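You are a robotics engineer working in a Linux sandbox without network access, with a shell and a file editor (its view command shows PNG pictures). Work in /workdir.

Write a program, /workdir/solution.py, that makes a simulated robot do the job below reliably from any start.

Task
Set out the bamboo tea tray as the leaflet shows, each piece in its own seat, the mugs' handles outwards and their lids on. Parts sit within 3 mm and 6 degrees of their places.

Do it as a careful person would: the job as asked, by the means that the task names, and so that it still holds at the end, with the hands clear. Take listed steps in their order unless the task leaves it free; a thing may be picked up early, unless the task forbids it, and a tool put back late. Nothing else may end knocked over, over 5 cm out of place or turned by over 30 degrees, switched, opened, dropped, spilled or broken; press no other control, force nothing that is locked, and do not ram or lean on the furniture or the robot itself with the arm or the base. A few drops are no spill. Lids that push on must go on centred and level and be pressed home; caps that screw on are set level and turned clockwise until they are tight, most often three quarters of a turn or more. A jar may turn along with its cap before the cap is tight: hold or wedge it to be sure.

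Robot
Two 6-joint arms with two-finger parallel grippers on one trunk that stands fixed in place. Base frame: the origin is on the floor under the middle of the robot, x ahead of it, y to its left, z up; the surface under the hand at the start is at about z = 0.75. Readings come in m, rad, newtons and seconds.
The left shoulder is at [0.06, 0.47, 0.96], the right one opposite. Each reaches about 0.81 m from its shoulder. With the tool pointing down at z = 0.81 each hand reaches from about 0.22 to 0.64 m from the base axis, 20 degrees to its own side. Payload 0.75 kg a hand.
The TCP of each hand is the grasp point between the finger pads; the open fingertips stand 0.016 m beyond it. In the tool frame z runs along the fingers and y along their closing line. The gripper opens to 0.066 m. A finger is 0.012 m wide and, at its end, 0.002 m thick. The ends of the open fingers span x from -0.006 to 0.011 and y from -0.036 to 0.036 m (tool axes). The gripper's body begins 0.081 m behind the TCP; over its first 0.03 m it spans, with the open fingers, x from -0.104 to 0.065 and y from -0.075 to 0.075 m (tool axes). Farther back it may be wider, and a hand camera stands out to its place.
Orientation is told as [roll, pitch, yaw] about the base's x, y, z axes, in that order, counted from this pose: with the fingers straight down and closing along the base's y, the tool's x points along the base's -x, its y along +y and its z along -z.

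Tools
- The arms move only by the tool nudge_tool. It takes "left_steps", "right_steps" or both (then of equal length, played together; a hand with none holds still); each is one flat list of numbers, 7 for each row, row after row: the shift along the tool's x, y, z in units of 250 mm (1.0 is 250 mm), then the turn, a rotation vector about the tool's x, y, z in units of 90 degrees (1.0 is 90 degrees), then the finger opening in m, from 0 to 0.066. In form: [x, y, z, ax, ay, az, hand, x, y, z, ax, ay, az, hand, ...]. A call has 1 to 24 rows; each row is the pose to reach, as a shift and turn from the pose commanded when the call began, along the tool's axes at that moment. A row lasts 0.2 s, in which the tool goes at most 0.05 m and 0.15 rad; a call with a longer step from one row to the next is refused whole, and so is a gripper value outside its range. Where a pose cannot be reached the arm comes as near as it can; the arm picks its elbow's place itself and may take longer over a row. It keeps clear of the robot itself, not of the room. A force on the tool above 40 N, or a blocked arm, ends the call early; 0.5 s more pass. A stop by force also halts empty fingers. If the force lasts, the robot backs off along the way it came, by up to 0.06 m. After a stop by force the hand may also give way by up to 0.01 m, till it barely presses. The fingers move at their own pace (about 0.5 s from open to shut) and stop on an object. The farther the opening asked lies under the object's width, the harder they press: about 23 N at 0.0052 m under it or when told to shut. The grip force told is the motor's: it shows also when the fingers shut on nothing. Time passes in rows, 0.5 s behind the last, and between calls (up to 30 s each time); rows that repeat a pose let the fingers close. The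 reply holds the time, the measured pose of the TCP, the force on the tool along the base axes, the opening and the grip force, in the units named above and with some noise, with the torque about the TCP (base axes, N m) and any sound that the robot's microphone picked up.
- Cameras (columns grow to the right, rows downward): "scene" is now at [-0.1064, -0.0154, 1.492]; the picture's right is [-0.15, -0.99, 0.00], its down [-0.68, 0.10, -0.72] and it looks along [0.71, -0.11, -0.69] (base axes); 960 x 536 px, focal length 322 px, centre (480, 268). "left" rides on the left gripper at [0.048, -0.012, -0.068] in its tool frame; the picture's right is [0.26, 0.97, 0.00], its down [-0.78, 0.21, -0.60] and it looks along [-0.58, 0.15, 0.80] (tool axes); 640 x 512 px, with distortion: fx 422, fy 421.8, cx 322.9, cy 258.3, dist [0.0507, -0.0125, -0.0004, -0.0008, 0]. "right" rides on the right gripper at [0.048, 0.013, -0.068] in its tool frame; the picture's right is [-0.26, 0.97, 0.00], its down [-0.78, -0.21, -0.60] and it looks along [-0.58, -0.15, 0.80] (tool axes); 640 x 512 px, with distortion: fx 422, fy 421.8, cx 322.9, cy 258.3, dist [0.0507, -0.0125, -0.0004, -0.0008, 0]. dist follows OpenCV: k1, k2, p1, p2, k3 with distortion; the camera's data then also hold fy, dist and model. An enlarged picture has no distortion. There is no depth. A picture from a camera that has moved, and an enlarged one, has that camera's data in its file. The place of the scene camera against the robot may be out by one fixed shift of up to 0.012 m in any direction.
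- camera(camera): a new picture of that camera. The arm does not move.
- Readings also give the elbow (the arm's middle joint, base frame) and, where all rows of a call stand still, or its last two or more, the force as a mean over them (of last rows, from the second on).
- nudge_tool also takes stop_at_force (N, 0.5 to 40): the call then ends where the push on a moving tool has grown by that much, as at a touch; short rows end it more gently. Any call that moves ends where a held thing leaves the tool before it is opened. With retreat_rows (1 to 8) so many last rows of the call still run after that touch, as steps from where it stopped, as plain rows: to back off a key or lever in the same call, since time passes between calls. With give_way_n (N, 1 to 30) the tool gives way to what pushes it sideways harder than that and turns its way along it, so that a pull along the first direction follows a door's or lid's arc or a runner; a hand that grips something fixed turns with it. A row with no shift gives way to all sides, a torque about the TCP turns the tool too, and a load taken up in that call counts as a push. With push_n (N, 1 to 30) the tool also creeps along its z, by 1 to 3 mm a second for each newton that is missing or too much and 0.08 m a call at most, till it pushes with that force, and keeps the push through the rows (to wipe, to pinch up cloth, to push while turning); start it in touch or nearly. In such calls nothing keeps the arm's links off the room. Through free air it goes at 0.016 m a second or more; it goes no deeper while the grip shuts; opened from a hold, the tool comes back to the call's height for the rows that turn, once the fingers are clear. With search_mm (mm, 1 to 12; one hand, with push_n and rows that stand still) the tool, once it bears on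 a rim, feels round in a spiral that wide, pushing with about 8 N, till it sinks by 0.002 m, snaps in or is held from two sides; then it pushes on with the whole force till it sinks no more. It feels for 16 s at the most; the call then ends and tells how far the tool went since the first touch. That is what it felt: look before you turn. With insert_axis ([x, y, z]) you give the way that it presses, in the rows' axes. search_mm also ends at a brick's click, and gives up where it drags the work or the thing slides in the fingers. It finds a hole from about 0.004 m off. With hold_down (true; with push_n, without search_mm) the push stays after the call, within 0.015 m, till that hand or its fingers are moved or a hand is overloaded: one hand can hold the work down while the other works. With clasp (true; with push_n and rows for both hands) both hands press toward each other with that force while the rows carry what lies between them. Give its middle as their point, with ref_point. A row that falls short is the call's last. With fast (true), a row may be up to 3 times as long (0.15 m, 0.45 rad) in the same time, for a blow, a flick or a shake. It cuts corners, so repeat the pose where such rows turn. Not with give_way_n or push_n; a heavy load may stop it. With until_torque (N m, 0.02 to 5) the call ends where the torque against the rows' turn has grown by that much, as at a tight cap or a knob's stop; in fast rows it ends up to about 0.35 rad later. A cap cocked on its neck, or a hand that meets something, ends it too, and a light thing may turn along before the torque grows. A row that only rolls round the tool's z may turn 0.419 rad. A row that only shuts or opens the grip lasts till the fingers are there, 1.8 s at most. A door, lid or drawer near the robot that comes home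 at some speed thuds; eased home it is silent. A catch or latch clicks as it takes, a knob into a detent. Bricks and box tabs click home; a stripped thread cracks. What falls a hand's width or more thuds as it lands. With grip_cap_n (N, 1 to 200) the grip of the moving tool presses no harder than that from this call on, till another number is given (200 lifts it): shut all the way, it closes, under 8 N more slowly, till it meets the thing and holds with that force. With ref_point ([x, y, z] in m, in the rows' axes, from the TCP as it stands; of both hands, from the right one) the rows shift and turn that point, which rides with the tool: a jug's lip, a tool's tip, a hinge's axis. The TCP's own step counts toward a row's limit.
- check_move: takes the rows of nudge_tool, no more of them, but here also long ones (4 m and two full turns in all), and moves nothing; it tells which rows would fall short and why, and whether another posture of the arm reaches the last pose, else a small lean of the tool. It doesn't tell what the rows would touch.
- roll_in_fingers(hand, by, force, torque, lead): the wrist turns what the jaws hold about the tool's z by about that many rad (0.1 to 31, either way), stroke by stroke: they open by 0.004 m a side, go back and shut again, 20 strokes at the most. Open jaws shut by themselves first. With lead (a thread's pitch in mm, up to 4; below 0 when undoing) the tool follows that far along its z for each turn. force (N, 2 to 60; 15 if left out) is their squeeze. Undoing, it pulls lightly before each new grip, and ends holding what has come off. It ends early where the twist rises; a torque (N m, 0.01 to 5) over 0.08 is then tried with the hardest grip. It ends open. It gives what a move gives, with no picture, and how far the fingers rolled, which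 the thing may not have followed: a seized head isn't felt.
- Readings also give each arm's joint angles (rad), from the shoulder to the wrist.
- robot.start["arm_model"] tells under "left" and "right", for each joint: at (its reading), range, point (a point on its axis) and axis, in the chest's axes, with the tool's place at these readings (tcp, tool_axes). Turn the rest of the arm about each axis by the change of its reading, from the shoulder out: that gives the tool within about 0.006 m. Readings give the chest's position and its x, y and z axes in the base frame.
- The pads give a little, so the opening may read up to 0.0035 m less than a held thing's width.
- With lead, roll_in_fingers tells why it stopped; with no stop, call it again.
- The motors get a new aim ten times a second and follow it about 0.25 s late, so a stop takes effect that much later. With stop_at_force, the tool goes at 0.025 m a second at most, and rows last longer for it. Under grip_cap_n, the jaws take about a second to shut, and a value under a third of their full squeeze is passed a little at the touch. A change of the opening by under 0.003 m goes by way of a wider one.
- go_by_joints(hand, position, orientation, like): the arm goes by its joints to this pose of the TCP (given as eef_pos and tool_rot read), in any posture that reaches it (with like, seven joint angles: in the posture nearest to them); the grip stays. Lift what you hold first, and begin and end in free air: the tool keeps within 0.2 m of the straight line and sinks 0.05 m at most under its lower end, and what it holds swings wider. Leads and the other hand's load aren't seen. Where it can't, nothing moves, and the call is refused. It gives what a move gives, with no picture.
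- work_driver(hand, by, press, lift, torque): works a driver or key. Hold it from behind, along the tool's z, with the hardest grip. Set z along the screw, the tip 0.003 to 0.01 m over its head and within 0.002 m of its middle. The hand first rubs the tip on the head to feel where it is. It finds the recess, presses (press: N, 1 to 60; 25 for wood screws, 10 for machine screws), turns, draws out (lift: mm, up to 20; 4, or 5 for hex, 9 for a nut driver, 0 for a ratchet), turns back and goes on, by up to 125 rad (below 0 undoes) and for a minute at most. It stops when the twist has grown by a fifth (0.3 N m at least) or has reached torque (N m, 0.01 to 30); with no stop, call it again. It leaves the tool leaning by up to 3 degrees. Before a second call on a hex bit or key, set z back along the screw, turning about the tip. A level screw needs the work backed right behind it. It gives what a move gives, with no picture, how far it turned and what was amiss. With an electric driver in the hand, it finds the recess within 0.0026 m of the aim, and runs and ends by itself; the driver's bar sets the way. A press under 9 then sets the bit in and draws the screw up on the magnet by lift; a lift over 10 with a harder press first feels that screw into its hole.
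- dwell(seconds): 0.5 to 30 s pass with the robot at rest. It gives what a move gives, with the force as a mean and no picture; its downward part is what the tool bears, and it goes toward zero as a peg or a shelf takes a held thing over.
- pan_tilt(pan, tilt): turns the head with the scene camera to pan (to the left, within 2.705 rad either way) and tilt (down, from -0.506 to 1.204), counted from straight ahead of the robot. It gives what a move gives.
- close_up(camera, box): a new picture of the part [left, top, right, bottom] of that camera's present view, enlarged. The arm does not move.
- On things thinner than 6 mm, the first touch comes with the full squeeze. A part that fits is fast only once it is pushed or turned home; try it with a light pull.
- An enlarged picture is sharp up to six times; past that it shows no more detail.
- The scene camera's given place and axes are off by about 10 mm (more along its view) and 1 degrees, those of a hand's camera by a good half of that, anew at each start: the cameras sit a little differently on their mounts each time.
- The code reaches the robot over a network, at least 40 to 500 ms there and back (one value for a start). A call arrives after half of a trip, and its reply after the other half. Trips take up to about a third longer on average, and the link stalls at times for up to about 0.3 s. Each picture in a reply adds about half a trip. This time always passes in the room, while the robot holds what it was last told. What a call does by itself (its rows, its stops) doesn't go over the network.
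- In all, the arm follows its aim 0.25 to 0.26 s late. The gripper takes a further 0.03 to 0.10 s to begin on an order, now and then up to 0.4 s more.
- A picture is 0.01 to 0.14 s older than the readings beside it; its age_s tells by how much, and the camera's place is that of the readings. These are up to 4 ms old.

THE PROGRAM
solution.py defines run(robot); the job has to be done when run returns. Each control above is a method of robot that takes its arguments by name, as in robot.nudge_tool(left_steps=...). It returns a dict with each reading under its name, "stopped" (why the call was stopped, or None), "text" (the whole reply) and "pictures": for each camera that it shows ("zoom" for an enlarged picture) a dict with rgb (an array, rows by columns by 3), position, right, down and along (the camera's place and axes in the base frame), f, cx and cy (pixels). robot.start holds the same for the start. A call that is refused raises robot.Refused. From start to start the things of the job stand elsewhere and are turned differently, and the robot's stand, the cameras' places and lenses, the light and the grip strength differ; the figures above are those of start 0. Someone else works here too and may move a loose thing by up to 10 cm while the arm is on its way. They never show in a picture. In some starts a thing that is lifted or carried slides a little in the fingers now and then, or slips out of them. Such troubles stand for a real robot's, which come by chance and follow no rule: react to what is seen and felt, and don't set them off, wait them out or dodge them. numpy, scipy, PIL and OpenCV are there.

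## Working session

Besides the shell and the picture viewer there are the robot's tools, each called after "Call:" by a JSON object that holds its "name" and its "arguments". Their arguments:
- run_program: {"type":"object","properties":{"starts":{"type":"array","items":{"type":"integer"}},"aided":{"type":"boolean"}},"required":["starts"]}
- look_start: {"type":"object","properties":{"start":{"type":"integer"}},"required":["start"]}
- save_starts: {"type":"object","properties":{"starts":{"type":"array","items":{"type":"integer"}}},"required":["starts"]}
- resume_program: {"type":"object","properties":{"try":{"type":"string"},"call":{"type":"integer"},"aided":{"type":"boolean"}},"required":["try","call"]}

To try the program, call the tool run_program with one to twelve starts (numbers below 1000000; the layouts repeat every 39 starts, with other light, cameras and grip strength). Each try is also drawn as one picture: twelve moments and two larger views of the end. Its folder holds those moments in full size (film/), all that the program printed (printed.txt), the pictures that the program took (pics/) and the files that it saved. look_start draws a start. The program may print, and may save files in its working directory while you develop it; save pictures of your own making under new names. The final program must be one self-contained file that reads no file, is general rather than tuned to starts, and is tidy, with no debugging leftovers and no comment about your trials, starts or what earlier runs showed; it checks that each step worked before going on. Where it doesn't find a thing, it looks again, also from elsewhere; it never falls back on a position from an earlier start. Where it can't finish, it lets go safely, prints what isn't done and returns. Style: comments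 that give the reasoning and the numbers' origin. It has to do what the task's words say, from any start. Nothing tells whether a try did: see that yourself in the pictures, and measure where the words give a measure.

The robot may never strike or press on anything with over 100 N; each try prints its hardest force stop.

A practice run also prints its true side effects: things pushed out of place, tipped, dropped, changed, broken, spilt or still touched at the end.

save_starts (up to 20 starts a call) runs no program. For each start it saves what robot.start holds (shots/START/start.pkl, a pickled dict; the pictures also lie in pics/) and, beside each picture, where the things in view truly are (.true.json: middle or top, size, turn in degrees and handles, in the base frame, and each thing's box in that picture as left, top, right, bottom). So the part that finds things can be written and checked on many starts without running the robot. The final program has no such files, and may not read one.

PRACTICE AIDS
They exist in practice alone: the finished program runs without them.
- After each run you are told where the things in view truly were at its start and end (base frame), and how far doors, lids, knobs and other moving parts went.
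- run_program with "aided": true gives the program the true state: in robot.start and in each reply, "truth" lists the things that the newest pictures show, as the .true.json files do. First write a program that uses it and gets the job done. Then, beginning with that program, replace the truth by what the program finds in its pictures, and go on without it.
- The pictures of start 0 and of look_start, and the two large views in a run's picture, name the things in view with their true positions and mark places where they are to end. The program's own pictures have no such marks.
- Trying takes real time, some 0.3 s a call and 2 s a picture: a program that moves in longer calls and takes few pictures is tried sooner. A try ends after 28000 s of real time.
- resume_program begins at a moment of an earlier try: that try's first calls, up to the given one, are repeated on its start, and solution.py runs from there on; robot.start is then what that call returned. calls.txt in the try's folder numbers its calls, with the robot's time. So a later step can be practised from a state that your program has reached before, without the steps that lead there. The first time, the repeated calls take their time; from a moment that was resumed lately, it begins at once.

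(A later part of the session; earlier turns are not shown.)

```bash
cd /workdir && cat src/i_arm.py src/j_grips.py
```

```text
# --------------------------------------------------------------------------
# Moving an arm.  Paths are laid out in joint readings, and each joint is aimed
# beyond its goal by as much as weight and friction will hold it back.
# --------------------------------------------------------------------------

class Trouble(Exception):
    """A step did not go as planned; the scene has to be looked at anew."""


class Lag:
    """How far each joint comes to rest from its aim: a sag, less a band along the way it moved.

    Both grow with the weight's torque.  The usual values (mrad, and mrad per N m) are from
    stepping each joint to and fro; they are refined after every move through free air.
    """

    USUAL = np.array([[0, 0, 2.5, 0], [1.1, 3.28, 8, 1.55], [-2, 2.4, 3, 1.8],
                      [0, 10, 3, 5], [-1, 9, 3.5, 5], [0, 20, 4.5, 0]]) * 1e-3
    SPREAD = 0.2 * np.abs(USUAL) + [1e-3, 0, 3e-4, 0]
    DRIFT = np.array([0.2, 0.7, 0.5, 0.3, 0.3, 0.3]) * 1e-3  # what the model misses, per 0.2 rad
    SCATTER = np.array([1.5, 2, 4.5, 3, 4, 4]) * 1e-3  # of the same move, made many times

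    def __init__(self):
        self.values = self.USUAL.copy()
        self.cov = self.SPREAD[:, None] ** 2 * np.eye(4)

    @staticmethod
    def terms(torques, ways):
        return np.column_stack([np.ones(6), torques, -ways, -ways * np.abs(torques)])

    def at(self, torques, ways):
        return np.sum(self.terms(torques, ways) * self.values, axis=1)

    def learn(self, torques, ways, lag, travel):
        self.cov[:, [0, 2], [0, 2]] += self.DRIFT[:, None] ** 2 * min(travel / 0.2 + 0.1, 2)
        terms = self.terms(torques, ways) * np.abs(ways)[:, None]
        carried = np.einsum("jab,jb->ja", self.cov, terms)
        gain = carried / (np.sum(carried * terms, axis=1) + self.SCATTER ** 2)[:, None]
        self.values += gain * np.clip(lag - self.at(torques, ways), -0.01, 0.01)[:, None]
        self.cov -= gain[:, :, None] * carried[:, None]


def read_joints(reading, side):
    """Joint angles from both readings, whose noise (0.6 mrad; 1 mrad and 0.3 mm) is independent."""
    joints = np.array(reading[side + "_joint angles"])[[0, 1, 3, 4, 5, 6]] * READING_SIGN[side]
    return blended(side, joints, read_pose(reading, side), np.repeat([1e-3, 0.3 * MM], 3))


def blended(side, joints, pose, noise):
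    tool, axes, places = chain(side, joints)
    slopes = np.linalg.solve(twist_map(tool), joint_twists(axes, places)) / noise[:, None]
    miss = six_of(inv(tool) @ pose) / noise
    return joints + np.linalg.solve(slopes.T @ slopes + np.eye(6) / 6e-4 ** 2, slopes.T @ miss)


@functools.lru_cache(maxsize=8)
def finger_mesh(opening):
    return Mesh(both_fingers(finger_patches(), opening))


@functools.lru_cache(maxsize=8)
def finger_root_mesh(opening):
    """Made 3 mm larger all round: this close to the lens, a millimetre covers 15 pixels."""
    return Mesh(both_fingers(block(*(FINGER_ROOT + np.array([[-3], [3]])), BLACK), opening))


class Arm:
    # Joint changes that move the fingertips by under 0.2 mm are not worth the friction's scatter.
    DEADBAND = np.array([0.4, 0.6, 0.5, 1.2, 1.0, 2.0]) * 1e-3
    TRAVEL, APPROACH, CREEP = 30 * MM, 10 * MM, 2.5 * MM  # per row of 0.2 s

    def __init__(self, robot, belief, side):
        self.robot, self.side = robot, side
        self.linkage = Linkage(belief, side, read_joints(robot.start, side))
        self.mount = inv(chain(side, self.joints)[0]) @ told_pose(robot.start["pictures"][side])
        self.camera = Frame(belief)
        self.camera.put(self.pose @ self.mount, spreads(0.6 * DEG, [4 * MM, 4 * MM, 8 * MM]),
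                        self.linkage)
        self.lag = Lag()
        self.aim = self.joints  # what the motors were last told, as joint angles
        self.opening = self.width = WIDE_OPEN  # as asked, and as read
        self.held, self.held_width = None, 0.0

    @property
    def joints(self):
        return self.linkage.joints

    @property
    def pose(self):
        return self.linkage.pose

    def fingers(self):
        return Body(finger_mesh(round(max(self.width, 0), 4)), self.pose)

    def veils(self):
        """The arm's parts, as far as they hide things."""
        parts = [Body(HANDS[self.side], self.pose, True),
                 Body(finger_root_mesh(round(self.width, 3)), self.pose, True)]
        for start, end in zip(self.linkage.places[1:3], self.linkage.places[2:4]):
            parts.append(Body(LIMB, pose_of(upright_turn(unit(end - start)).T, start), True))
        return parts + [self.fingers()]

    def read(self, reply):
        self.linkage.note(read_joints(reply, self.side))
        self.width = reply[self.side + "_width"]

    def view(self):
        """A picture from the hand; its told place is the freshest and finest reading."""
        picture = self.robot.camera(camera=self.side)["pictures"][self.side]
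        told = told_pose(picture) @ inv(self.mount)
        self.linkage.note(blended(self.side, self.joints, told, np.repeat([1e-4, 0.03 * MM], 3)))
        return View(picture, self.camera)

    def jump(self, joints):
        """Goes through free air by the robot's own path, after which the aim is exactly known."""
        pose = chain(self.side, joints)[0]
        angles = Rotation.from_matrix(pose[:3, :3] @ FINGERS_DOWN).as_euler("xyz")
        reply = self.robot.go_by_joints(
            hand=self.side, position=pose[:3, 3].tolist(), orientation=angles.tolist(),
            like=np.insert(joints * READING_SIGN[self.side], 2, 0).tolist())
        self.aim = joints
        self.read(reply)

    def play(self, aims, **options):
        """Sends aims as rows, cut so that none passes the limits of 0.05 m and 0.15 rad."""
        poses, rows = [chain(self.side, self.aim)[0]], []
        for start, end in zip([self.aim] + aims, aims):
            pose = chain(self.side, end)[0]
            parts = int(max(np.linalg.norm(pose[:3, 3] - poses[-1][:3, 3]) / 0.046,
                            turn_angle(pose, poses[-1]) / 0.135)) + 1
            rows += list(np.linspace(start, end, parts + 1)[1:])
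            poses.append(pose)
        while rows:
            back = inv(chain(self.side, self.aim)[0])
            steps = [six_of(back @ chain(self.side, row)[0]) for row in rows[:24]]
            steps = list(itertools.takewhile(lambda step: np.linalg.norm(step[:3]) < 1.5, steps))
            numbers = [float(number) for step in steps for number in
                       (*step[3:] / 0.25, *step[:3] / (np.pi / 2), self.opening)]
            reply = self.robot.nudge_tool(**{self.side + "_steps": numbers}, **options)
            self.aim, rows = rows[len(steps) - 1], rows[len(steps):]
            self.read(reply)
            if reply["stopped"]:
                self.aim = self.joints  # a stop sets the aim to where the arm is
                raise Trouble(reply["stopped"])
        if self.held and self.width < self.held_width - min(2.5 * MM, 0.6 * self.held_width):
            raise Trouble(f"the {self.held.name} left the {self.side} hand")
        return reply

    def aim_for(self, joints, ways):
        return joints - self.lag.at(weight_torques(*chain(self.side, joints), self.linkage.load), ways)

    def move(self, path, pace, free=True):
        """Passes through some joint readings, and comes to rest on the last.

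        A joint that is left straining creeps on for seconds, so the last row takes the strain off.
        """
        points = [self.joints]
        for end in path:
            a, b = chain(self.side, points[-1])[0], chain(self.side, end)[0]
            parts = max(np.linalg.norm(b[:3, 3] - a[:3, 3]) / pace,
                        max(turn_angle(a, b), np.abs(end - points[-1]).max()) / (4 * pace))
            marks = np.linspace(0, 1, int(parts + 0.9) + 1)[1:]
            if pace > self.APPROACH and len(marks):  # ease out, lest the arm cut the corner
                marks = np.append(marks[:-1], 1 - np.array([0.35, 0.08, 0]) / len(marks))
            points += [points[-1] + mark * (end - points[-1]) for mark in marks]
        points = np.array(points + [path[-1]])
        moving = np.ptp(points, axis=0) > self.DEADBAND
        ways, aims = np.zeros(6), []
        for start, end in zip(points, points[1:]):
            ways = np.where(np.abs(end - start) > 1e-5, np.sign(end - start), ways) * moving
            if not aims and pace <= self.APPROACH:
                aims.append(self.aim_for(start, ways))
            aims.append(self.aim_for(end, ways))
        self.play(aims + aims[-1:] + [self.aim_for(path[-1], np.zeros(6))])
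        if free:
            self.lag.learn(self.linkage.torques, ways, self.joints - aims[-1],
                           np.ptp(points, axis=0).max())

    def glide(self, poses, pace, free=True):
        """Takes the hand along straight lines through some true poses."""
        path, last = [], self.pose
        for pose in poses:
            parts = int(np.linalg.norm(pose[:3, 3] - last[:3, 3]) / min(pace, 15 * MM)
                        + turn_angle(pose, last) / 0.1) + 1
            path += [self.linkage.readings_for(between(last, pose, (k + 1) / parts))[0]
                     for k in range(parts)]
            last = pose
        self.move(path, pace, free)

    def miss(self, pose, point=PAD):
        """From where a point of the hand is to where it would be at a pose."""
        return apply(pose, point) - apply(self.pose, point)

    def settle(self, pose, within, point=PAD):
        """Corrects in small steps till a point of the hand is close enough to its place."""
        for _ in range(3):
            if np.linalg.norm(self.miss(pose, point) * [1, 1, 0.6]) > within:
                self.glide([pose], self.APPROACH)

    def set_fingers(self, opening):
        self.opening = float(np.clip(opening, 0, WIDE_OPEN))
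        self.play([self.aim] * 2)


# --------------------------------------------------------------------------
# Grips, and the room that a hand needs.
# --------------------------------------------------------------------------

def grip_sites(name):
    """Where a piece can be held: point, closing axis, width, depth (all mm) and a cost.

    The depth is how far the fingertips go beyond the point.  Sites cost more the farther
    they lie from the middle of the weight, or the less they leave to hold on to.
    """
    if "stick" in name:
        return [((0, 0, z), X, 12, 3.5, cost)
                for z, cost in ((73, 0), (62, 0.1), (52, 0.4), (42, 0.6), (30, 1))]
    if "carton" in name:
        return ([((0, y, z), X, 27, 5, abs(y) / 40 + cost)
                 for y in (0, 11, -11) for z, cost in ((50, 0), (57, 0.3), (32, 0.3))]
                + [((0, 0, z), Y, 43, 5, cost) for z, cost in ((50, 0.1), (57, 0.4), (32, 0.3))])
    if name == "mug":  # too wide for the jaws: pinched by its wall, clear of the handle
        ways = [turn(angle * DEG * Z) @ X for angle in range(40, 321, 20)]
        return ([(32 * way + (85 - low) * Z, way, 4, 5, cost)
                 for way in ways for low, cost in ((10, 0), (4, 0.8))]
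                + [((x, 0, z), Y, 9.8, 4, 2.5) for x, z in ((47, 70.3), (62, 48), (45, 24.5))])
    return {
        "divider": [((x, 0, z), Y, 3.5, 5, abs(x) / 30 + (45 - z) / 40)
                    for x in (0, 8, -8) for z in (45, 34, 22)]
                   + [((0, y, 26), X, 34, 3, 2) for y in (1.5, -1.5)],
        "organiser": [((0, y, 28), X, 42, 5, abs(y) / 50) for y in (0, 25, -25, 50, -50)]
                     + [((x, 0, 31), X, 6, 5, 0.8) for x in (18, -18)]
                     + [((0, y, 32), Y, 4, 5, 1.5) for y in (75, -75)],
        "milk": [((0, 0, 25.5), X, 39, 7, 0), ((0, 0, 9), X, 31, 3, 1.5)],
        "spoon": [((0, 0, 9), Y, 5.7, 4, 0), ((13, 0, 8.5), Y, 5.3, 3, 0.3),
                  ((-16, 0, 7), Y, 7, 3, 0.5)],
        "infuser": [((0, 0, 60), X, 56, 3.5, 0), ((0, 0, 61), X, 56, 2, 0.5),
                    ((0, 0, 28), X, 52, 4, 1.5)],
        "lid": [((0, 0, 19), X, 16, 4, 0), ((0, 0, 21), X, 16, 3, 0.2), ((0, 0, 8), X, 60, 3, 2)],
    }[name]


FINGER_GAP = 5 * MM  # on each side of a piece; several times the error of a looked-at grip
BODY_POINTS = {side: HANDS[side].surface_points(11 * MM) for side in SIDES}


@functools.cache
def finger_points(opening):
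    """Points on both fingers at an opening: dense on the slim ends, sparse on the roots."""
    sections = np.array(FINGER)
    points = []
    for z in (17.2, 14, 10, 5, 0, -6, -12, -20, -28, -37, -47):
        a, b, inner, outer = (np.interp(z, sections[:, 0], column) for column in sections.T[1:])
        points += [(x, y, z) for x in np.linspace(a, b, 3 if z > -10 else 5) for y in (inner, outer)]
    points += list(itertools.product(*(np.linspace(low, high, count) for low, high, count
                                       in zip(*FINGER_ROOT, (5, 2, 2)))))
    points = np.array(points) * MM + opening / 2 * Y
    return np.vstack([points, points * [1, -1, 1]])


def hand_points(side, opening):
    return np.vstack([finger_points(opening), BODY_POINTS[side]])


def hand_solids(side, opening):
    """Boxes around a hand; the tapering fingers are taken in short lengths."""
    sections, half = np.array(FINGER), opening / 2 / MM
    blocks = [FINGER_ROOT]
    for low, high in itertools.pairwise((-47, -30, -15, -5, 4, 11, 17.2)):
        a, b, _, outer = (np.interp(low, sections[:, 0], column) for column in sections.T[1:])
        blocks.append(((a, 0, low), (b, outer, high)))
    corners = [(np.array(pair) + half * Y) * [1, sign, 1] for pair in blocks for sign in (1, -1)]
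    corners += HAND_BLOCKS + [np.array(CAMERA_BLOCK) * [1, 1 if side == "right" else -1, 1]]
    return [box(np.min(pair, axis=0), np.max(pair, axis=0)) for pair in corners]


def spread_over(poses, points):
    """Points carried by each of many poses."""
    return points @ np.swapaxes(poses[..., :3, :3], -1, -2) + poses[..., None, :3, 3]


class Grips:
    """Tool poses in a piece's frame, with the width between the pads and a cost for each."""

    def __init__(self, poses, widths, costs):
        self.poses, self.widths, self.costs = np.array(poses), np.array(widths), np.array(costs)
        self.openings = np.minimum(self.widths + 2 * FINGER_GAP, WIDE_OPEN).round(4)

    def only(self, chosen):
        return Grips(self.poses[chosen], self.widths[chosen], self.costs[chosen])


@functools.cache
def grips_of(kind):
    """Every site with every lean about its closing axis, as far as the piece leaves room."""
    found = []
    for point, axis, width, depth, cost in grip_sites(kind.name):
        # For a piece that is alike when turned half round, half the leans say all.
        for lean, sign in itertools.product(range(-170 if kind.spins == 1 else 0, 181, 10), (1, -1)):
            along = turn(lean * DEG * axis) @ -Z
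            rot = np.column_stack([np.cross(sign * axis, along), sign * axis, along])
            pose = pose_of(rot, (point - rot @ [PAD[0] / MM, 0, FINGER[-1][0] - depth]) * MM)
            if (distances(kind.solids, apply(pose, finger_points(width * MM))).min() > -1 * MM and
                    distances(kind.solids, apply(pose, BODY_POINTS["left"])).min() > 5 * MM):
                found.append((pose, width * MM, cost))
    return Grips(*zip(*found))


def effort(side, tools, rise=0.0):
    """The cost of tool poses to an arm; infinite unless it reaches them, also lifted by rise."""
    joints, spare = joints_for(side, tools)
    if rise:
        wrist = tools[..., :3, 3] - WRIST_TO_TCP * tools[..., :3, 2] + rise * Z - SHOULDER[side]
        spare = np.minimum(spare, ARM_SPAN - np.linalg.norm(wrist, axis=-1))
    # The limits leave room for the joints' offsets, and keep the wrist from going straight.
    within = np.all((joints > [-1.9, -1.2, 0.3, -1.9, 0.3, -2.85])
                    & (joints < [1.9, 1.15, 2.8, 1.9, 1.85, 2.85]), axis=-1) & (spare > 5 * MM)
    lean = np.arccos(np.clip(-tools[..., 2, 2], -1, 1))
    cost = (0.7 * lean ** 2 + 0.7 * np.maximum(1 - spare / (30 * MM), 0) ** 2
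            + 0.02 * joints[..., 5] ** 2 + 0.05 * joints[..., 3] ** 2
            + 0.4 * np.maximum(-tools[..., 2, 0], 0))  # from below, the camera sees less
    return np.where(within & (lean < 85 * DEG), cost, np.inf)


class Terrain:
    """The heights of all that stands on the counter.  What is free here is free from above."""

    CELL = 2 * MM
    CORNER, SHAPE = np.array([-0.1, -0.9]), (540, 900)
    MARGINS = (1, 2, 4, 9)  # in cells

    def __init__(self, scene, without=()):
        self.heights = np.full(self.SHAPE, TABLE_Z, np.float32)
        faces = []
        for thing in scene.things():
            if thing not in without:
                corners = apply(thing.pose, thing.mesh.points)[thing.mesh.triangles]
                faces.append(corners[thing.mesh.normals @ thing.pose[2, :3] > 0.02])
        faces = np.vstack(faces)
        tops = faces[:, :, 2].max(axis=1)
        outlines = np.round(16 * (faces[:, :, :2] - self.CORNER) / self.CELL).astype(np.int32)
        for face in np.argsort(tops):
            cv2.fillConvexPoly(self.heights, outlines[face, :, ::-1].copy(), tops[face], cv2.LINE_8, 4)
        self.heights = np.maximum(self.heights, scene.clutter)
        self.levels = np.stack([self.heights.ravel()] + [
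            cv2.dilate(self.heights, cv2.getStructuringElement(cv2.MORPH_ELLIPSE, (2 * m + 1,) * 2)).ravel()
            for m in self.MARGINS], axis=1)

    @classmethod
    def cells(cls, points):
        index = ((points[..., :2] - cls.CORNER) / cls.CELL + 0.5).astype(int)
        return (index[..., 0].clip(0, cls.SHAPE[0] - 1) * cls.SHAPE[1]
                + index[..., 1].clip(0, cls.SHAPE[1] - 1))

    def headroom(self, poses, points):
        """How high some points are over the terrain widened by 0, 2, 4, 8 and 18 mm (n x 5)."""
        out = [np.zeros((0, self.levels.shape[1]))]
        for first in range(0, len(poses), 200):
            world = spread_over(poses[first:first + 200], points).astype(np.float32)
            out.append((world[..., 2:] - self.levels[self.cells(world)]).min(axis=1))
        return np.vstack(out)

    def crowding(self, side, tools, opening):
        """The cost of a hand's nearness to things; infinite where it would touch."""
        cost = np.full(len(tools), np.inf)
        fingers = self.headroom(tools, finger_points(opening))
        free = (fingers[:, 0] > -0.7 * MM) & (fingers[:, 1] > -2 * MM)  # tips may graze the floor
        body = self.headroom(tools[free], BODY_POINTS[side])
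        near = ((fingers[free, 2:4] < -1 * MM) @ [0.8, 0.3] + 0.3 * (fingers[free, 0] < 1 * MM)
                + (body[:, 3:] < [8 * MM, 15 * MM]) @ [0.7, 0.2])
        cost[free] = np.where(body[:, 2] > 4 * MM, near, np.inf)
        return cost
```

```bash
cd /workdir && cat src/k_route.py exp/hooks.py build.sh
```

```text
# --------------------------------------------------------------------------
# Routes.  A piece goes to its seat in one grip where one arm reaches both ends
# with it; else it is set down on the way, or passed from hand to hand.
# --------------------------------------------------------------------------

def other_side(side):
    return SIDES[1 - SIDES.index(side)]


def turned_about(pose, point, vector):
    rot = turn(vector)
    return pose_of(rot, point - rot @ point) @ pose


class Seat:
    """A piece's place, given in the frame of what carries it.

    depth: how far above its place a piece first meets the seat's rim.
    slack: how far it may be off sideways and still go in.
    drops: heights over its place at which it may be let go, once the seat guides it.
    """

    def __init__(self, name, base, place, depth, slack, drops=(0,)):
        self.kind, self.base, self.place = KINDS[name], base, np.array(place) * MM
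        self.depth, self.slack, self.drops = depth * MM, slack * MM, np.array(drops) * MM
        self.rot = turn(np.sign(place[1]) * np.pi / 2 * Z) if name == "mug" else np.eye(3)
        self.piece = None

    def carrier(self):
        return self.base.piece if isinstance(self.base, Seat) else self.base

    def pose(self):
        base = self.carrier().pose
        if isinstance(self.base, Seat):
            base = self.base.kind.aligned(base, self.base.pose())
        return base @ pose_of(self.rot, self.place)

    def error(self, piece):
        """How far a piece is from this place: the way to its middle, and the angle."""
        pose = self.pose()
        return piece.middle - apply(pose, piece.mesh.middle), self.kind.apart(piece.pose, pose)


class Leg:
    """One carry: the arm, its grip, the piece's pose as planned and as gripped, and where to."""

    def __init__(self, cost, side, grips, origin, gripped):
        self.cost, self.side, self.origin, self.gripped = cost, side, origin, gripped
        self.grip, self.width, self.opening = grips.poses[0], grips.widths[0], grips.openings[0]
        self.target, self.drop, self.seated, self.taker = None, 0.0, False, None


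class Route:
    RELAY, HANDOVER = 2.5, 3.0  # as much as a cramped and far-stretched grip costs

    def __init__(self, scene, piece, seat, rng):
        self.scene, self.piece, self.seat, self.rng = scene, piece, seat, rng
        self.kind, self.grips = piece.kind, grips_of(piece.kind)
        self.terrain = Terrain(scene, [piece])
        self.likes = self.kind.likes()
        self.drops = np.repeat(seat.drops, len(self.likes))
        self.goals = shifted(np.tile(seat.pose() @ self.likes, (len(seat.drops), 1, 1)),
                             self.drops[:, None] * Z)
        self.spots, self.spot_costs = np.zeros((0, 4, 4)), np.zeros(0)
        self.slim = self.kind.name.endswith(("stick", "divider"))  # it does not stand by itself

    def rate(self, side, grips, poses, rise):
        """The cost of each grip (columns) on the piece at each pose (rows)."""
        tools = poses[:, None] @ grips.poses
        cost = effort(side, tools, rise)
        for opening in np.unique(grips.openings):
            chosen = np.isfinite(cost) & (grips.openings == opening)
            cost[chosen] += self.terrain.crowding(side, tools[chosen], opening)
        return cost

    def starts(self, stage):
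        """The piece's poses to grip it in, with costs: closing fingers can also turn it a little."""
        pose, middle = self.piece.pose, self.piece.middle
        poses = [(pose, 0.0)]
        if self.kind.rests[0] @ pose[2, :3] < 0.7 and self.slim:
            poses.append((pose @ turned_about(np.eye(4), self.kind.mesh.middle, np.pi * X), 0.0))
        if stage and not self.scene.is_held_fast(self.piece):
            turns = [(7, X), (7, Y)] + [(12, Z), (24, Z)] * bool(self.kind.spins or pose[2, 2] < 0.7)
            poses += [(turned_about(pose, middle, sign * angle * DEG * axis), 1 + angle / 15)
                      for angle, axis in turns for sign in (1, -1)]
        return (np.vstack([pose @ self.likes for pose, _ in poses]),
                np.repeat([cost for _, cost in poses], len(self.likes)))

    def free_spots(self, count, rests):
        """Random poses in which the piece would lie level, with room around it."""
        terrain, found = self.terrain, []
        for rest in rests:
            rot, tries = upright_turn(rest), 2500
            skin = self.kind.skin @ rot.T
            foot = skin[skin[:, 2] < skin[:, 2].min() + 1.5 * MM]
            poses = np.tile(np.eye(4), (tries, 1, 1))
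            poses[:, :3, :3] = about(2, self.rng.uniform(0, 2 * np.pi, tries))
            poses[:, :2, 3] = self.rng.normal([0.36, 0], [0.1, 0.14], (tries, 2))
            poses = poses[self.scene.open_ground.ravel()[terrain.cells(poses[:, :3, 3])]]
            under = terrain.cells(spread_over(poses, foot))
            floor = terrain.levels[under, 0]
            poses[:, 2, 3] = floor.max(axis=1) - skin[:, 2].min()
            room = terrain.headroom(poses, skin)
            good = ((np.ptp(floor, axis=1) < 1 * MM) & (floor[:, 0] < TABLE_Z + 17 * MM)
                    & (room[:, 3] > -1 * MM) & self.scene.open_ground.ravel()[under].all(axis=1))
            cost = 0.3 * (room[:, 4] < -1 * MM) + 1.5 * (rest[2] < 0.9)
            found += list(zip(poses[good] @ pose_of(rot), cost[good]))[:count]
        return (np.array([pose for pose, _ in found]).reshape(-1, 4, 4),
                np.array([cost for _, cost in found]))

    def to_seat(self, side, grips):
        return (self.rate(side, grips, self.goals, self.seat.depth + 15 * MM)
                + self.drops[:, None] / (25 * MM))

    def lay_relays(self, useful, rests, legs):
        """Picks spots on the way, each with the cost of going on from it in up to so many legs."""
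        spots, own = self.free_spots(120 if self.kind.spins else 25, rests)
        self.spots = (spots[:, None] @ self.likes).reshape(-1, 4, 4)
        grips = {side: self.grips.only(useful[side]) for side in SIDES}
        there = {side: self.rate(side, grips[side], self.spots, 40 * MM).reshape(
            len(spots), len(self.likes), len(useful[side])).min(axis=1) for side in SIDES}
        onward = {side: self.to_seat(side, grips[side]).min(axis=0) for side in SIDES}
        for _ in range(legs):
            costs = self.RELAY + own + np.hstack([there[side] + grips[side].costs + onward[side]
                                                  for side in SIDES]).min(axis=1, initial=np.inf)
            onward = {side: np.minimum(onward[side], (there[side] + costs[:, None]).min(
                axis=0, initial=np.inf)) for side in SIDES}
        kept = np.argsort(costs)[:min(np.isfinite(costs).sum(), 60)]
        self.spots = (spots[kept, None] @ self.likes).reshape(-1, 4, 4)
        self.spot_costs = np.repeat(costs[kept], len(self.likes))

    def onward(self, side, grips):
        """The cost of each way on (rows: goals, then spots) with each grip (columns)."""
        return np.vstack([self.to_seat(side, grips),
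                          self.rate(side, grips, self.spots, 40 * MM) + self.spot_costs[:, None]])

    def aim(self, leg, grip):
        """Sets a leg's target for a grip, and returns what is left of the route's cost."""
        costs = self.onward(leg.side, Grips([grip], [leg.width], [0]))[:, 0]
        row = np.argmin(costs)
        if np.isfinite(costs[row]):
            leg.seated = row < len(self.goals)
            leg.drop = self.drops[row] if leg.seated else 0.0
            leg.target = shifted(np.vstack([self.goals, self.spots])[row], -leg.drop * Z)
        return costs[row]

    def offers(self, side):
        """Tool poses in which a hand holds a piece out to the other, with their costs."""
        toward = 1 if side == "right" else -1
        rots = [turn(toward * bearing * DEG * Z) @ turn(-lean * DEG * Y) @ FINGERS_DOWN
                @ turn(roll * DEG * Z) for bearing in (60, 90) for lean in (20, 40, 60)
                for roll in range(0, 360, 30)]
        # Well over the counter, so that a piece that slips is not lost.
        x = max(0.38, self.scene.home[0] - 0.15)
        tools = np.array([pose_of(rot, np.array([x, 0, z]) - rot @ PAD)
                          for z in (0.88, 0.93) for rot in rots])
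        costs = effort(side, tools) + 6 * (tools[:, 2, 3] - 0.88)
        costs[self.terrain.headroom(tools, hand_points(side, 0.03))[:, 4] < 20 * MM] = np.inf
        return tools[np.isfinite(costs)], costs[np.isfinite(costs)]

    def handover(self, side, giving, taking, limit):
        """The cheapest passing of the piece under a limit: its cost, both grips, and the poses."""
        grips, taker, best = self.grips, other_side(side), None
        offers, offer_costs = self.offers(side)
        takes = np.argsort(taking)[:min(np.isfinite(taking).sum(), 80)]
        spun = (self.likes[:, None] @ grips.poses[takes]).reshape(-1, 4, 4)
        takes = np.tile(takes, len(self.likes))
        for give in np.argsort(giving)[:60]:
            if giving[give] + taking.min() + self.HANDOVER + 0.5 > limit:
                break
            relative = inv(grips.poses[give]) @ spun
            near = np.flatnonzero((relative[:, 2, 2] < np.cos(65 * DEG)) & (np.linalg.norm(
                spread_over(relative, PAD[None])[:, 0] - PAD, axis=1) > 14 * MM))
            pieces = offers @ inv(grips.poses[give])
            lowest = self.terrain.headroom(pieces, self.kind.skin)[:, 4]
            costs = (effort(taker, offers[:, None] @ relative[near]) + taking[takes[near]]
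                     + np.where(lowest > 15 * MM, offer_costs, np.inf)[:, None]
                     + giving[give] + self.HANDOVER)
            solids = hand_solids(side, grips.openings[give])
            for column in np.argsort(costs.min(axis=0))[:25]:
                take, points = takes[near[column]], hand_points(taker, grips.openings[takes[near[column]]])
                if costs[:, column].min() >= limit:
                    break
                gap = distances(solids, apply(relative[near[column]], points)).min()
                if gap > 3 * MM:
                    tools = offers @ relative[near[column]]
                    total = costs[:, column] + 0.5 * (gap < 6 * MM) + np.where(
                        self.terrain.headroom(tools, points)[:, 4] > 20 * MM, 0, np.inf)
                    row = np.argmin(total)
                    if total[row] < limit:
                        limit = total[row]
                        best = limit, give, take, pieces[row], tools[row] @ inv(grips.poses[take])
        return best

    def first_leg(self):
        """The first leg of the cheapest route, or None.  Longer routes are tried only at need."""
        grips, best = self.grips, None
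        seat = {side: self.to_seat(side, grips).min(axis=0) + grips.costs for side in SIDES}
        for stage in range(3):
            starts, turning = self.starts(stage)
            picks = {side: self.rate(side, grips, starts, 40 * MM) + turning[:, None] + grips.costs
                     for side in SIDES}
            pick = {side: picks[side].min(axis=0) for side in SIDES}
            if stage:
                most = 30 if stage == 1 else 200
                useful = {side: np.unique(np.concatenate(
                    [np.argsort(cost)[:min(np.isfinite(cost).sum(), most)]
                     for cost in (pick[side], seat[side])]
                    + [self.rng.permutation(len(grips.costs))[:100 * (stage - 1)]])) for side in SIDES}
                if not self.slim:
                    self.lay_relays(useful, self.kind.rests[:1 if stage == 1 else 3], stage)
            onward = {side: seat[side] - grips.costs for side in SIDES}
            best = None
            for side in SIDES:
                if stage:
                    onward[side][useful[side]] = self.onward(side, grips.only(useful[side])).min(axis=0)
                total = pick[side] + onward[side]
                grip = np.argmin(total)
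                if total[grip] < (best.cost if best else np.inf):
                    best = Leg(total[grip], side, grips.only([grip]), self.piece.pose,
                               starts[np.argmin(picks[side][:, grip])])
                    self.aim(best, best.grip)
            # Thin pieces do not stand by themselves; others are passed only as a last resort.
            for side in SIDES if stage > (not self.slim) else ():
                taker = other_side(side)
                passed = self.handover(side, pick[side], onward[taker] + grips.costs,
                                       best.cost if best else 30)
                if passed:
                    cost, give, take, offered, taken = passed
                    best = Leg(cost, side, grips.only([give]), self.piece.pose,
                               starts[np.argmin(picks[side][:, give])])
                    best.target, best.taker = offered, Leg(0, taker, grips.only([take]), offered, taken)
                    self.aim(best.taker, best.taker.grip)
            if best and best.cost < (3.5, 12, np.inf)[stage]:
                break
        return best


# ===== development hooks (not part of the final program) =====
import pickle as _pk, time as _t, traceback as _tb, json as _js, glob as _gl
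cv2.setNumThreads(1)
np.set_printoptions(precision=1, suppress=True, linewidth=200)
_S = dict(log=None, t=0.0, truth=None, job=None, pic=0, calls=0)
_TN = {'bamboo':'tray','infuser mug':'mug','tea infuser':'infuser','lid':'lid','spoon':'spoon','organiser':'organiser','divider':'divider','milk':'milk','breakfast':'red carton','masala':'yellow carton','mint':'green carton','sugar':'sugar stick','coffee':'coffee stick'}
def L(*a):
    if _S['log']: print('%6.1f c%d' % (_S['t'], _S['calls']), *a, file=_S['log'], flush=True)
class _Robot:
    def __init__(s, r): s.r = r; s.start = r.start; s.Refused = r.Refused
    def __getattr__(s, n):
        f = getattr(s.r, n)
        def g(**k):
            _S['calls'] += 1
            try: rep = f(**k)
            except s.Refused as e: L('REFUSED', n, str(e)[:200]); raise
            _S['t'] = rep.get('time', _S['t']); _S['truth'] = rep.get('truth', _S['truth']); _S['rep'] = rep
            if rep.get('stopped'): L('STOPPED', rep['stopped'])
            if n == 'nudge_tool':
                extra = [l for l in rep['text'].split('\n') if not l.startswith(('left', 'right', 'time', 'chest', 'head'))]
                if extra: L('TEXT', ' | '.join(extra)[:300])
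            return rep
        return g
def _wrap(cls, name, before=None, after=None):
    f = getattr(cls, name)
    def g(self, *a, **k):
        if before: before(self, *a, **k)
        t0 = _t.process_time()
        try: r = f(self, *a, **k)
        except Trouble as e:
            if not getattr(e, 'seen', 0): L('TROUBLE in', name, e); e.seen = 1
            raise
        _S['dt'] = _t.process_time() - t0
        if after: after(self, r, *a, **k)
        return r
    setattr(cls, name, g)
def _short(t): return ''.join(w[:3] for w in t.name.split())
def _state(sc): return dict(things=[(t.name, t.known, t.pose.copy()) for t in sc.boards + sc.pieces], home=sc.home)
def _after_observe(sc, res, view):
    _S['pic'] += 1
    if not hasattr(view, 'tag'): return
    L('  see', view.tag, ' '.join('%s:%.2f%s' % (_short(t), t.fit.support, '' if x else '!') for t, x in res.items() if x is not None))
    with open('looks.pkl', 'ab') as f:
        _pk.dump(dict(_state(sc), tag=view.tag, cam=view.pose.copy(), arms=[(a.side, a.pose.copy(), a.width, a.linkage.places.copy()) for a in sc.arms]), f)
def _tag(self, v, *a, **k): v.tag = '%d_%s' % (_S['calls'], getattr(self, 'side', 'zoom'))
def _tilt(T): return np.degrees(np.arccos(np.clip(-T[2, 2], -1, 1)))
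def _legtext(l):
    return '%s cost %.1f w%.0f pad%s lean %.0f>%.0f %s' % (l.side, l.cost, l.width * 1e3, apply(l.grip, PAD) * 1e3, _tilt(l.gripped @ l.grip), _tilt(l.target @ l.grip),
        ('HAND ' + _legtext(l.taker)) if l.taker else 'seat drop %.0f' % (l.drop * 1e3) if l.seated else 'relay %s' % (l.target[:3, 3] * 1e3))
def _after_check(self, r, arm, piece, *a, **k):
    o = ''
    c = _S.get('carry')
    if c and c[0].piece is piece:
        leg = c[1].taker if c[1].taker and c[1].taker.side == arm.side else c[1]
        if arm.held: o += ' inhand %s' % (six_of(inv(leg.grip) @ _S['job'].grip_of(arm, leg)) * [57.3, 57.3, 57.3, 1e3, 1e3, 1e3])
        if leg.seated and (arm.held or piece.parent is not None):
            P = c[0].seat.pose(); o += ' toseat %s' % (six_of(inv(P) @ piece.kind.aligned(piece.pose, P)) * [57.3, 57.3, 57.3, 1e3, 1e3, 1e3])
    L(' check', piece.name, r, o, _truth(piece))
def _truth(piece):
    if not _S['truth']: return ''
    c = [t for t in _S['truth'] if any(k in t['name'] and v == piece.name for k, v in _TN.items())]
    if not c: return ''
    t = min(c, key=lambda t: np.linalg.norm(np.array(t['centre']) - piece.middle))
    return 'est-true %s tilt %.0f/%s' % ((piece.middle - t['centre']) * 1e3, np.degrees(np.arccos(piece.pose[2, 2])), t['tilt'])
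def _after_move(arm, r, path, pace, free=True):
    T = arm.linkage.at(path[-1])[0]
    L('   move %s pace %.1f miss %s dq %s F %s w %.1f' % (arm.side[0], pace * 1e3, arm.miss(T) * 1e3, (path[-1] - arm.joints) * 1e3, np.array(_S['rep'][arm.side + '_wrist_force']), arm.width * 1e3))
def _after_survey(self, r):
    sc = self.scene
    L('SURVEY missing', [t.name for t in sc.boards + sc.pieces if not t.known], 'cpu %.0f' % _S['dt'])
    if not _S.get('surveyed'): _pk.dump(dict(_state(sc), clutter=sc.clutter[::3, ::3], ground=sc.open_ground[::3, ::3], cam=sc.camera.pose), open('survey.pkl', 'wb'))
    _S['surveyed'] = 1
def _before_carry(self, route, leg):
    _S['carry'] = route, leg
    L('CARRY', route.piece.name, route.piece.middle * 1e3, 'seat', route.seat.place * 1e3, _legtext(leg))
_wrap(Scene, 'observe', after=_after_observe)
_wrap(Scene, 'follow_fingers', after=lambda s, f, v, a: L('  fingers %.2f' % f.support, f.offset * 1e3))
_wrap(Scene, 'enter', after=lambda s, r, v, t, f, *a: L('  found', t.name, '%.2f' % f.merit, t.middle * 1e3, _truth(t)))
_wrap(Arm, 'view', after=_tag); _wrap(Eyes, 'zoom', after=_tag)
_wrap(Arm, 'move', after=_after_move)
_wrap(Arm, 'set_fingers', after=lambda a, r, o: L('   fingers %s asked %.1f read %.1f' % (a.side[0], o * 1e3, a.width * 1e3)))
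_wrap(Eyes, 'check', after=_after_check); _wrap(Eyes, 'survey', after=_after_survey)
_wrap(Job, 'carry', before=_before_carry)
_wrap(Job, 'next_route', after=lambda s, r, seats: L('plan cpu %.1f' % _S['dt'], 'NO ROUTE %s' % [x.kind.name for x in seats] if not r else ''))
_wrap(Job, 'recover', before=lambda s: L('RECOVER'))
_wrap(Job, '__init__', after=lambda s, *a: _S.update(job=s))
for _n in ('pick', 'pass_over', 'put_down'): _wrap(Job, _n, before=lambda s, *a, n=_n: L(' ' + n))
_run = run
def run(robot):
    _S['log'] = open('log.txt', 'w')
    try:
        exec(open('/workdir/exp/mode.py').read(), globals())
        mode(_Robot(robot))
    except Exception:
        L(_tb.format_exc()); print(_tb.format_exc()[-700:])
    L('END cpu %.0f' % _t.process_time())
#!/bin/sh
# build.sh dev|final : joins src/*.py into solution.py (dev adds the logging hooks)
cd /workdir
if [ "$1" = final ]; then cat src/*.py > solution.py; else
  (echo "import os; os.environ.update(OMP_NUM_THREADS='1',OPENBLAS_NUM_THREADS='1')"; cat src/*.py exp/hooks.py) > solution.py; fi
python3 -c "compile(open('/workdir/solution.py').read(),'s','exec')" && wc -l solution.py
```

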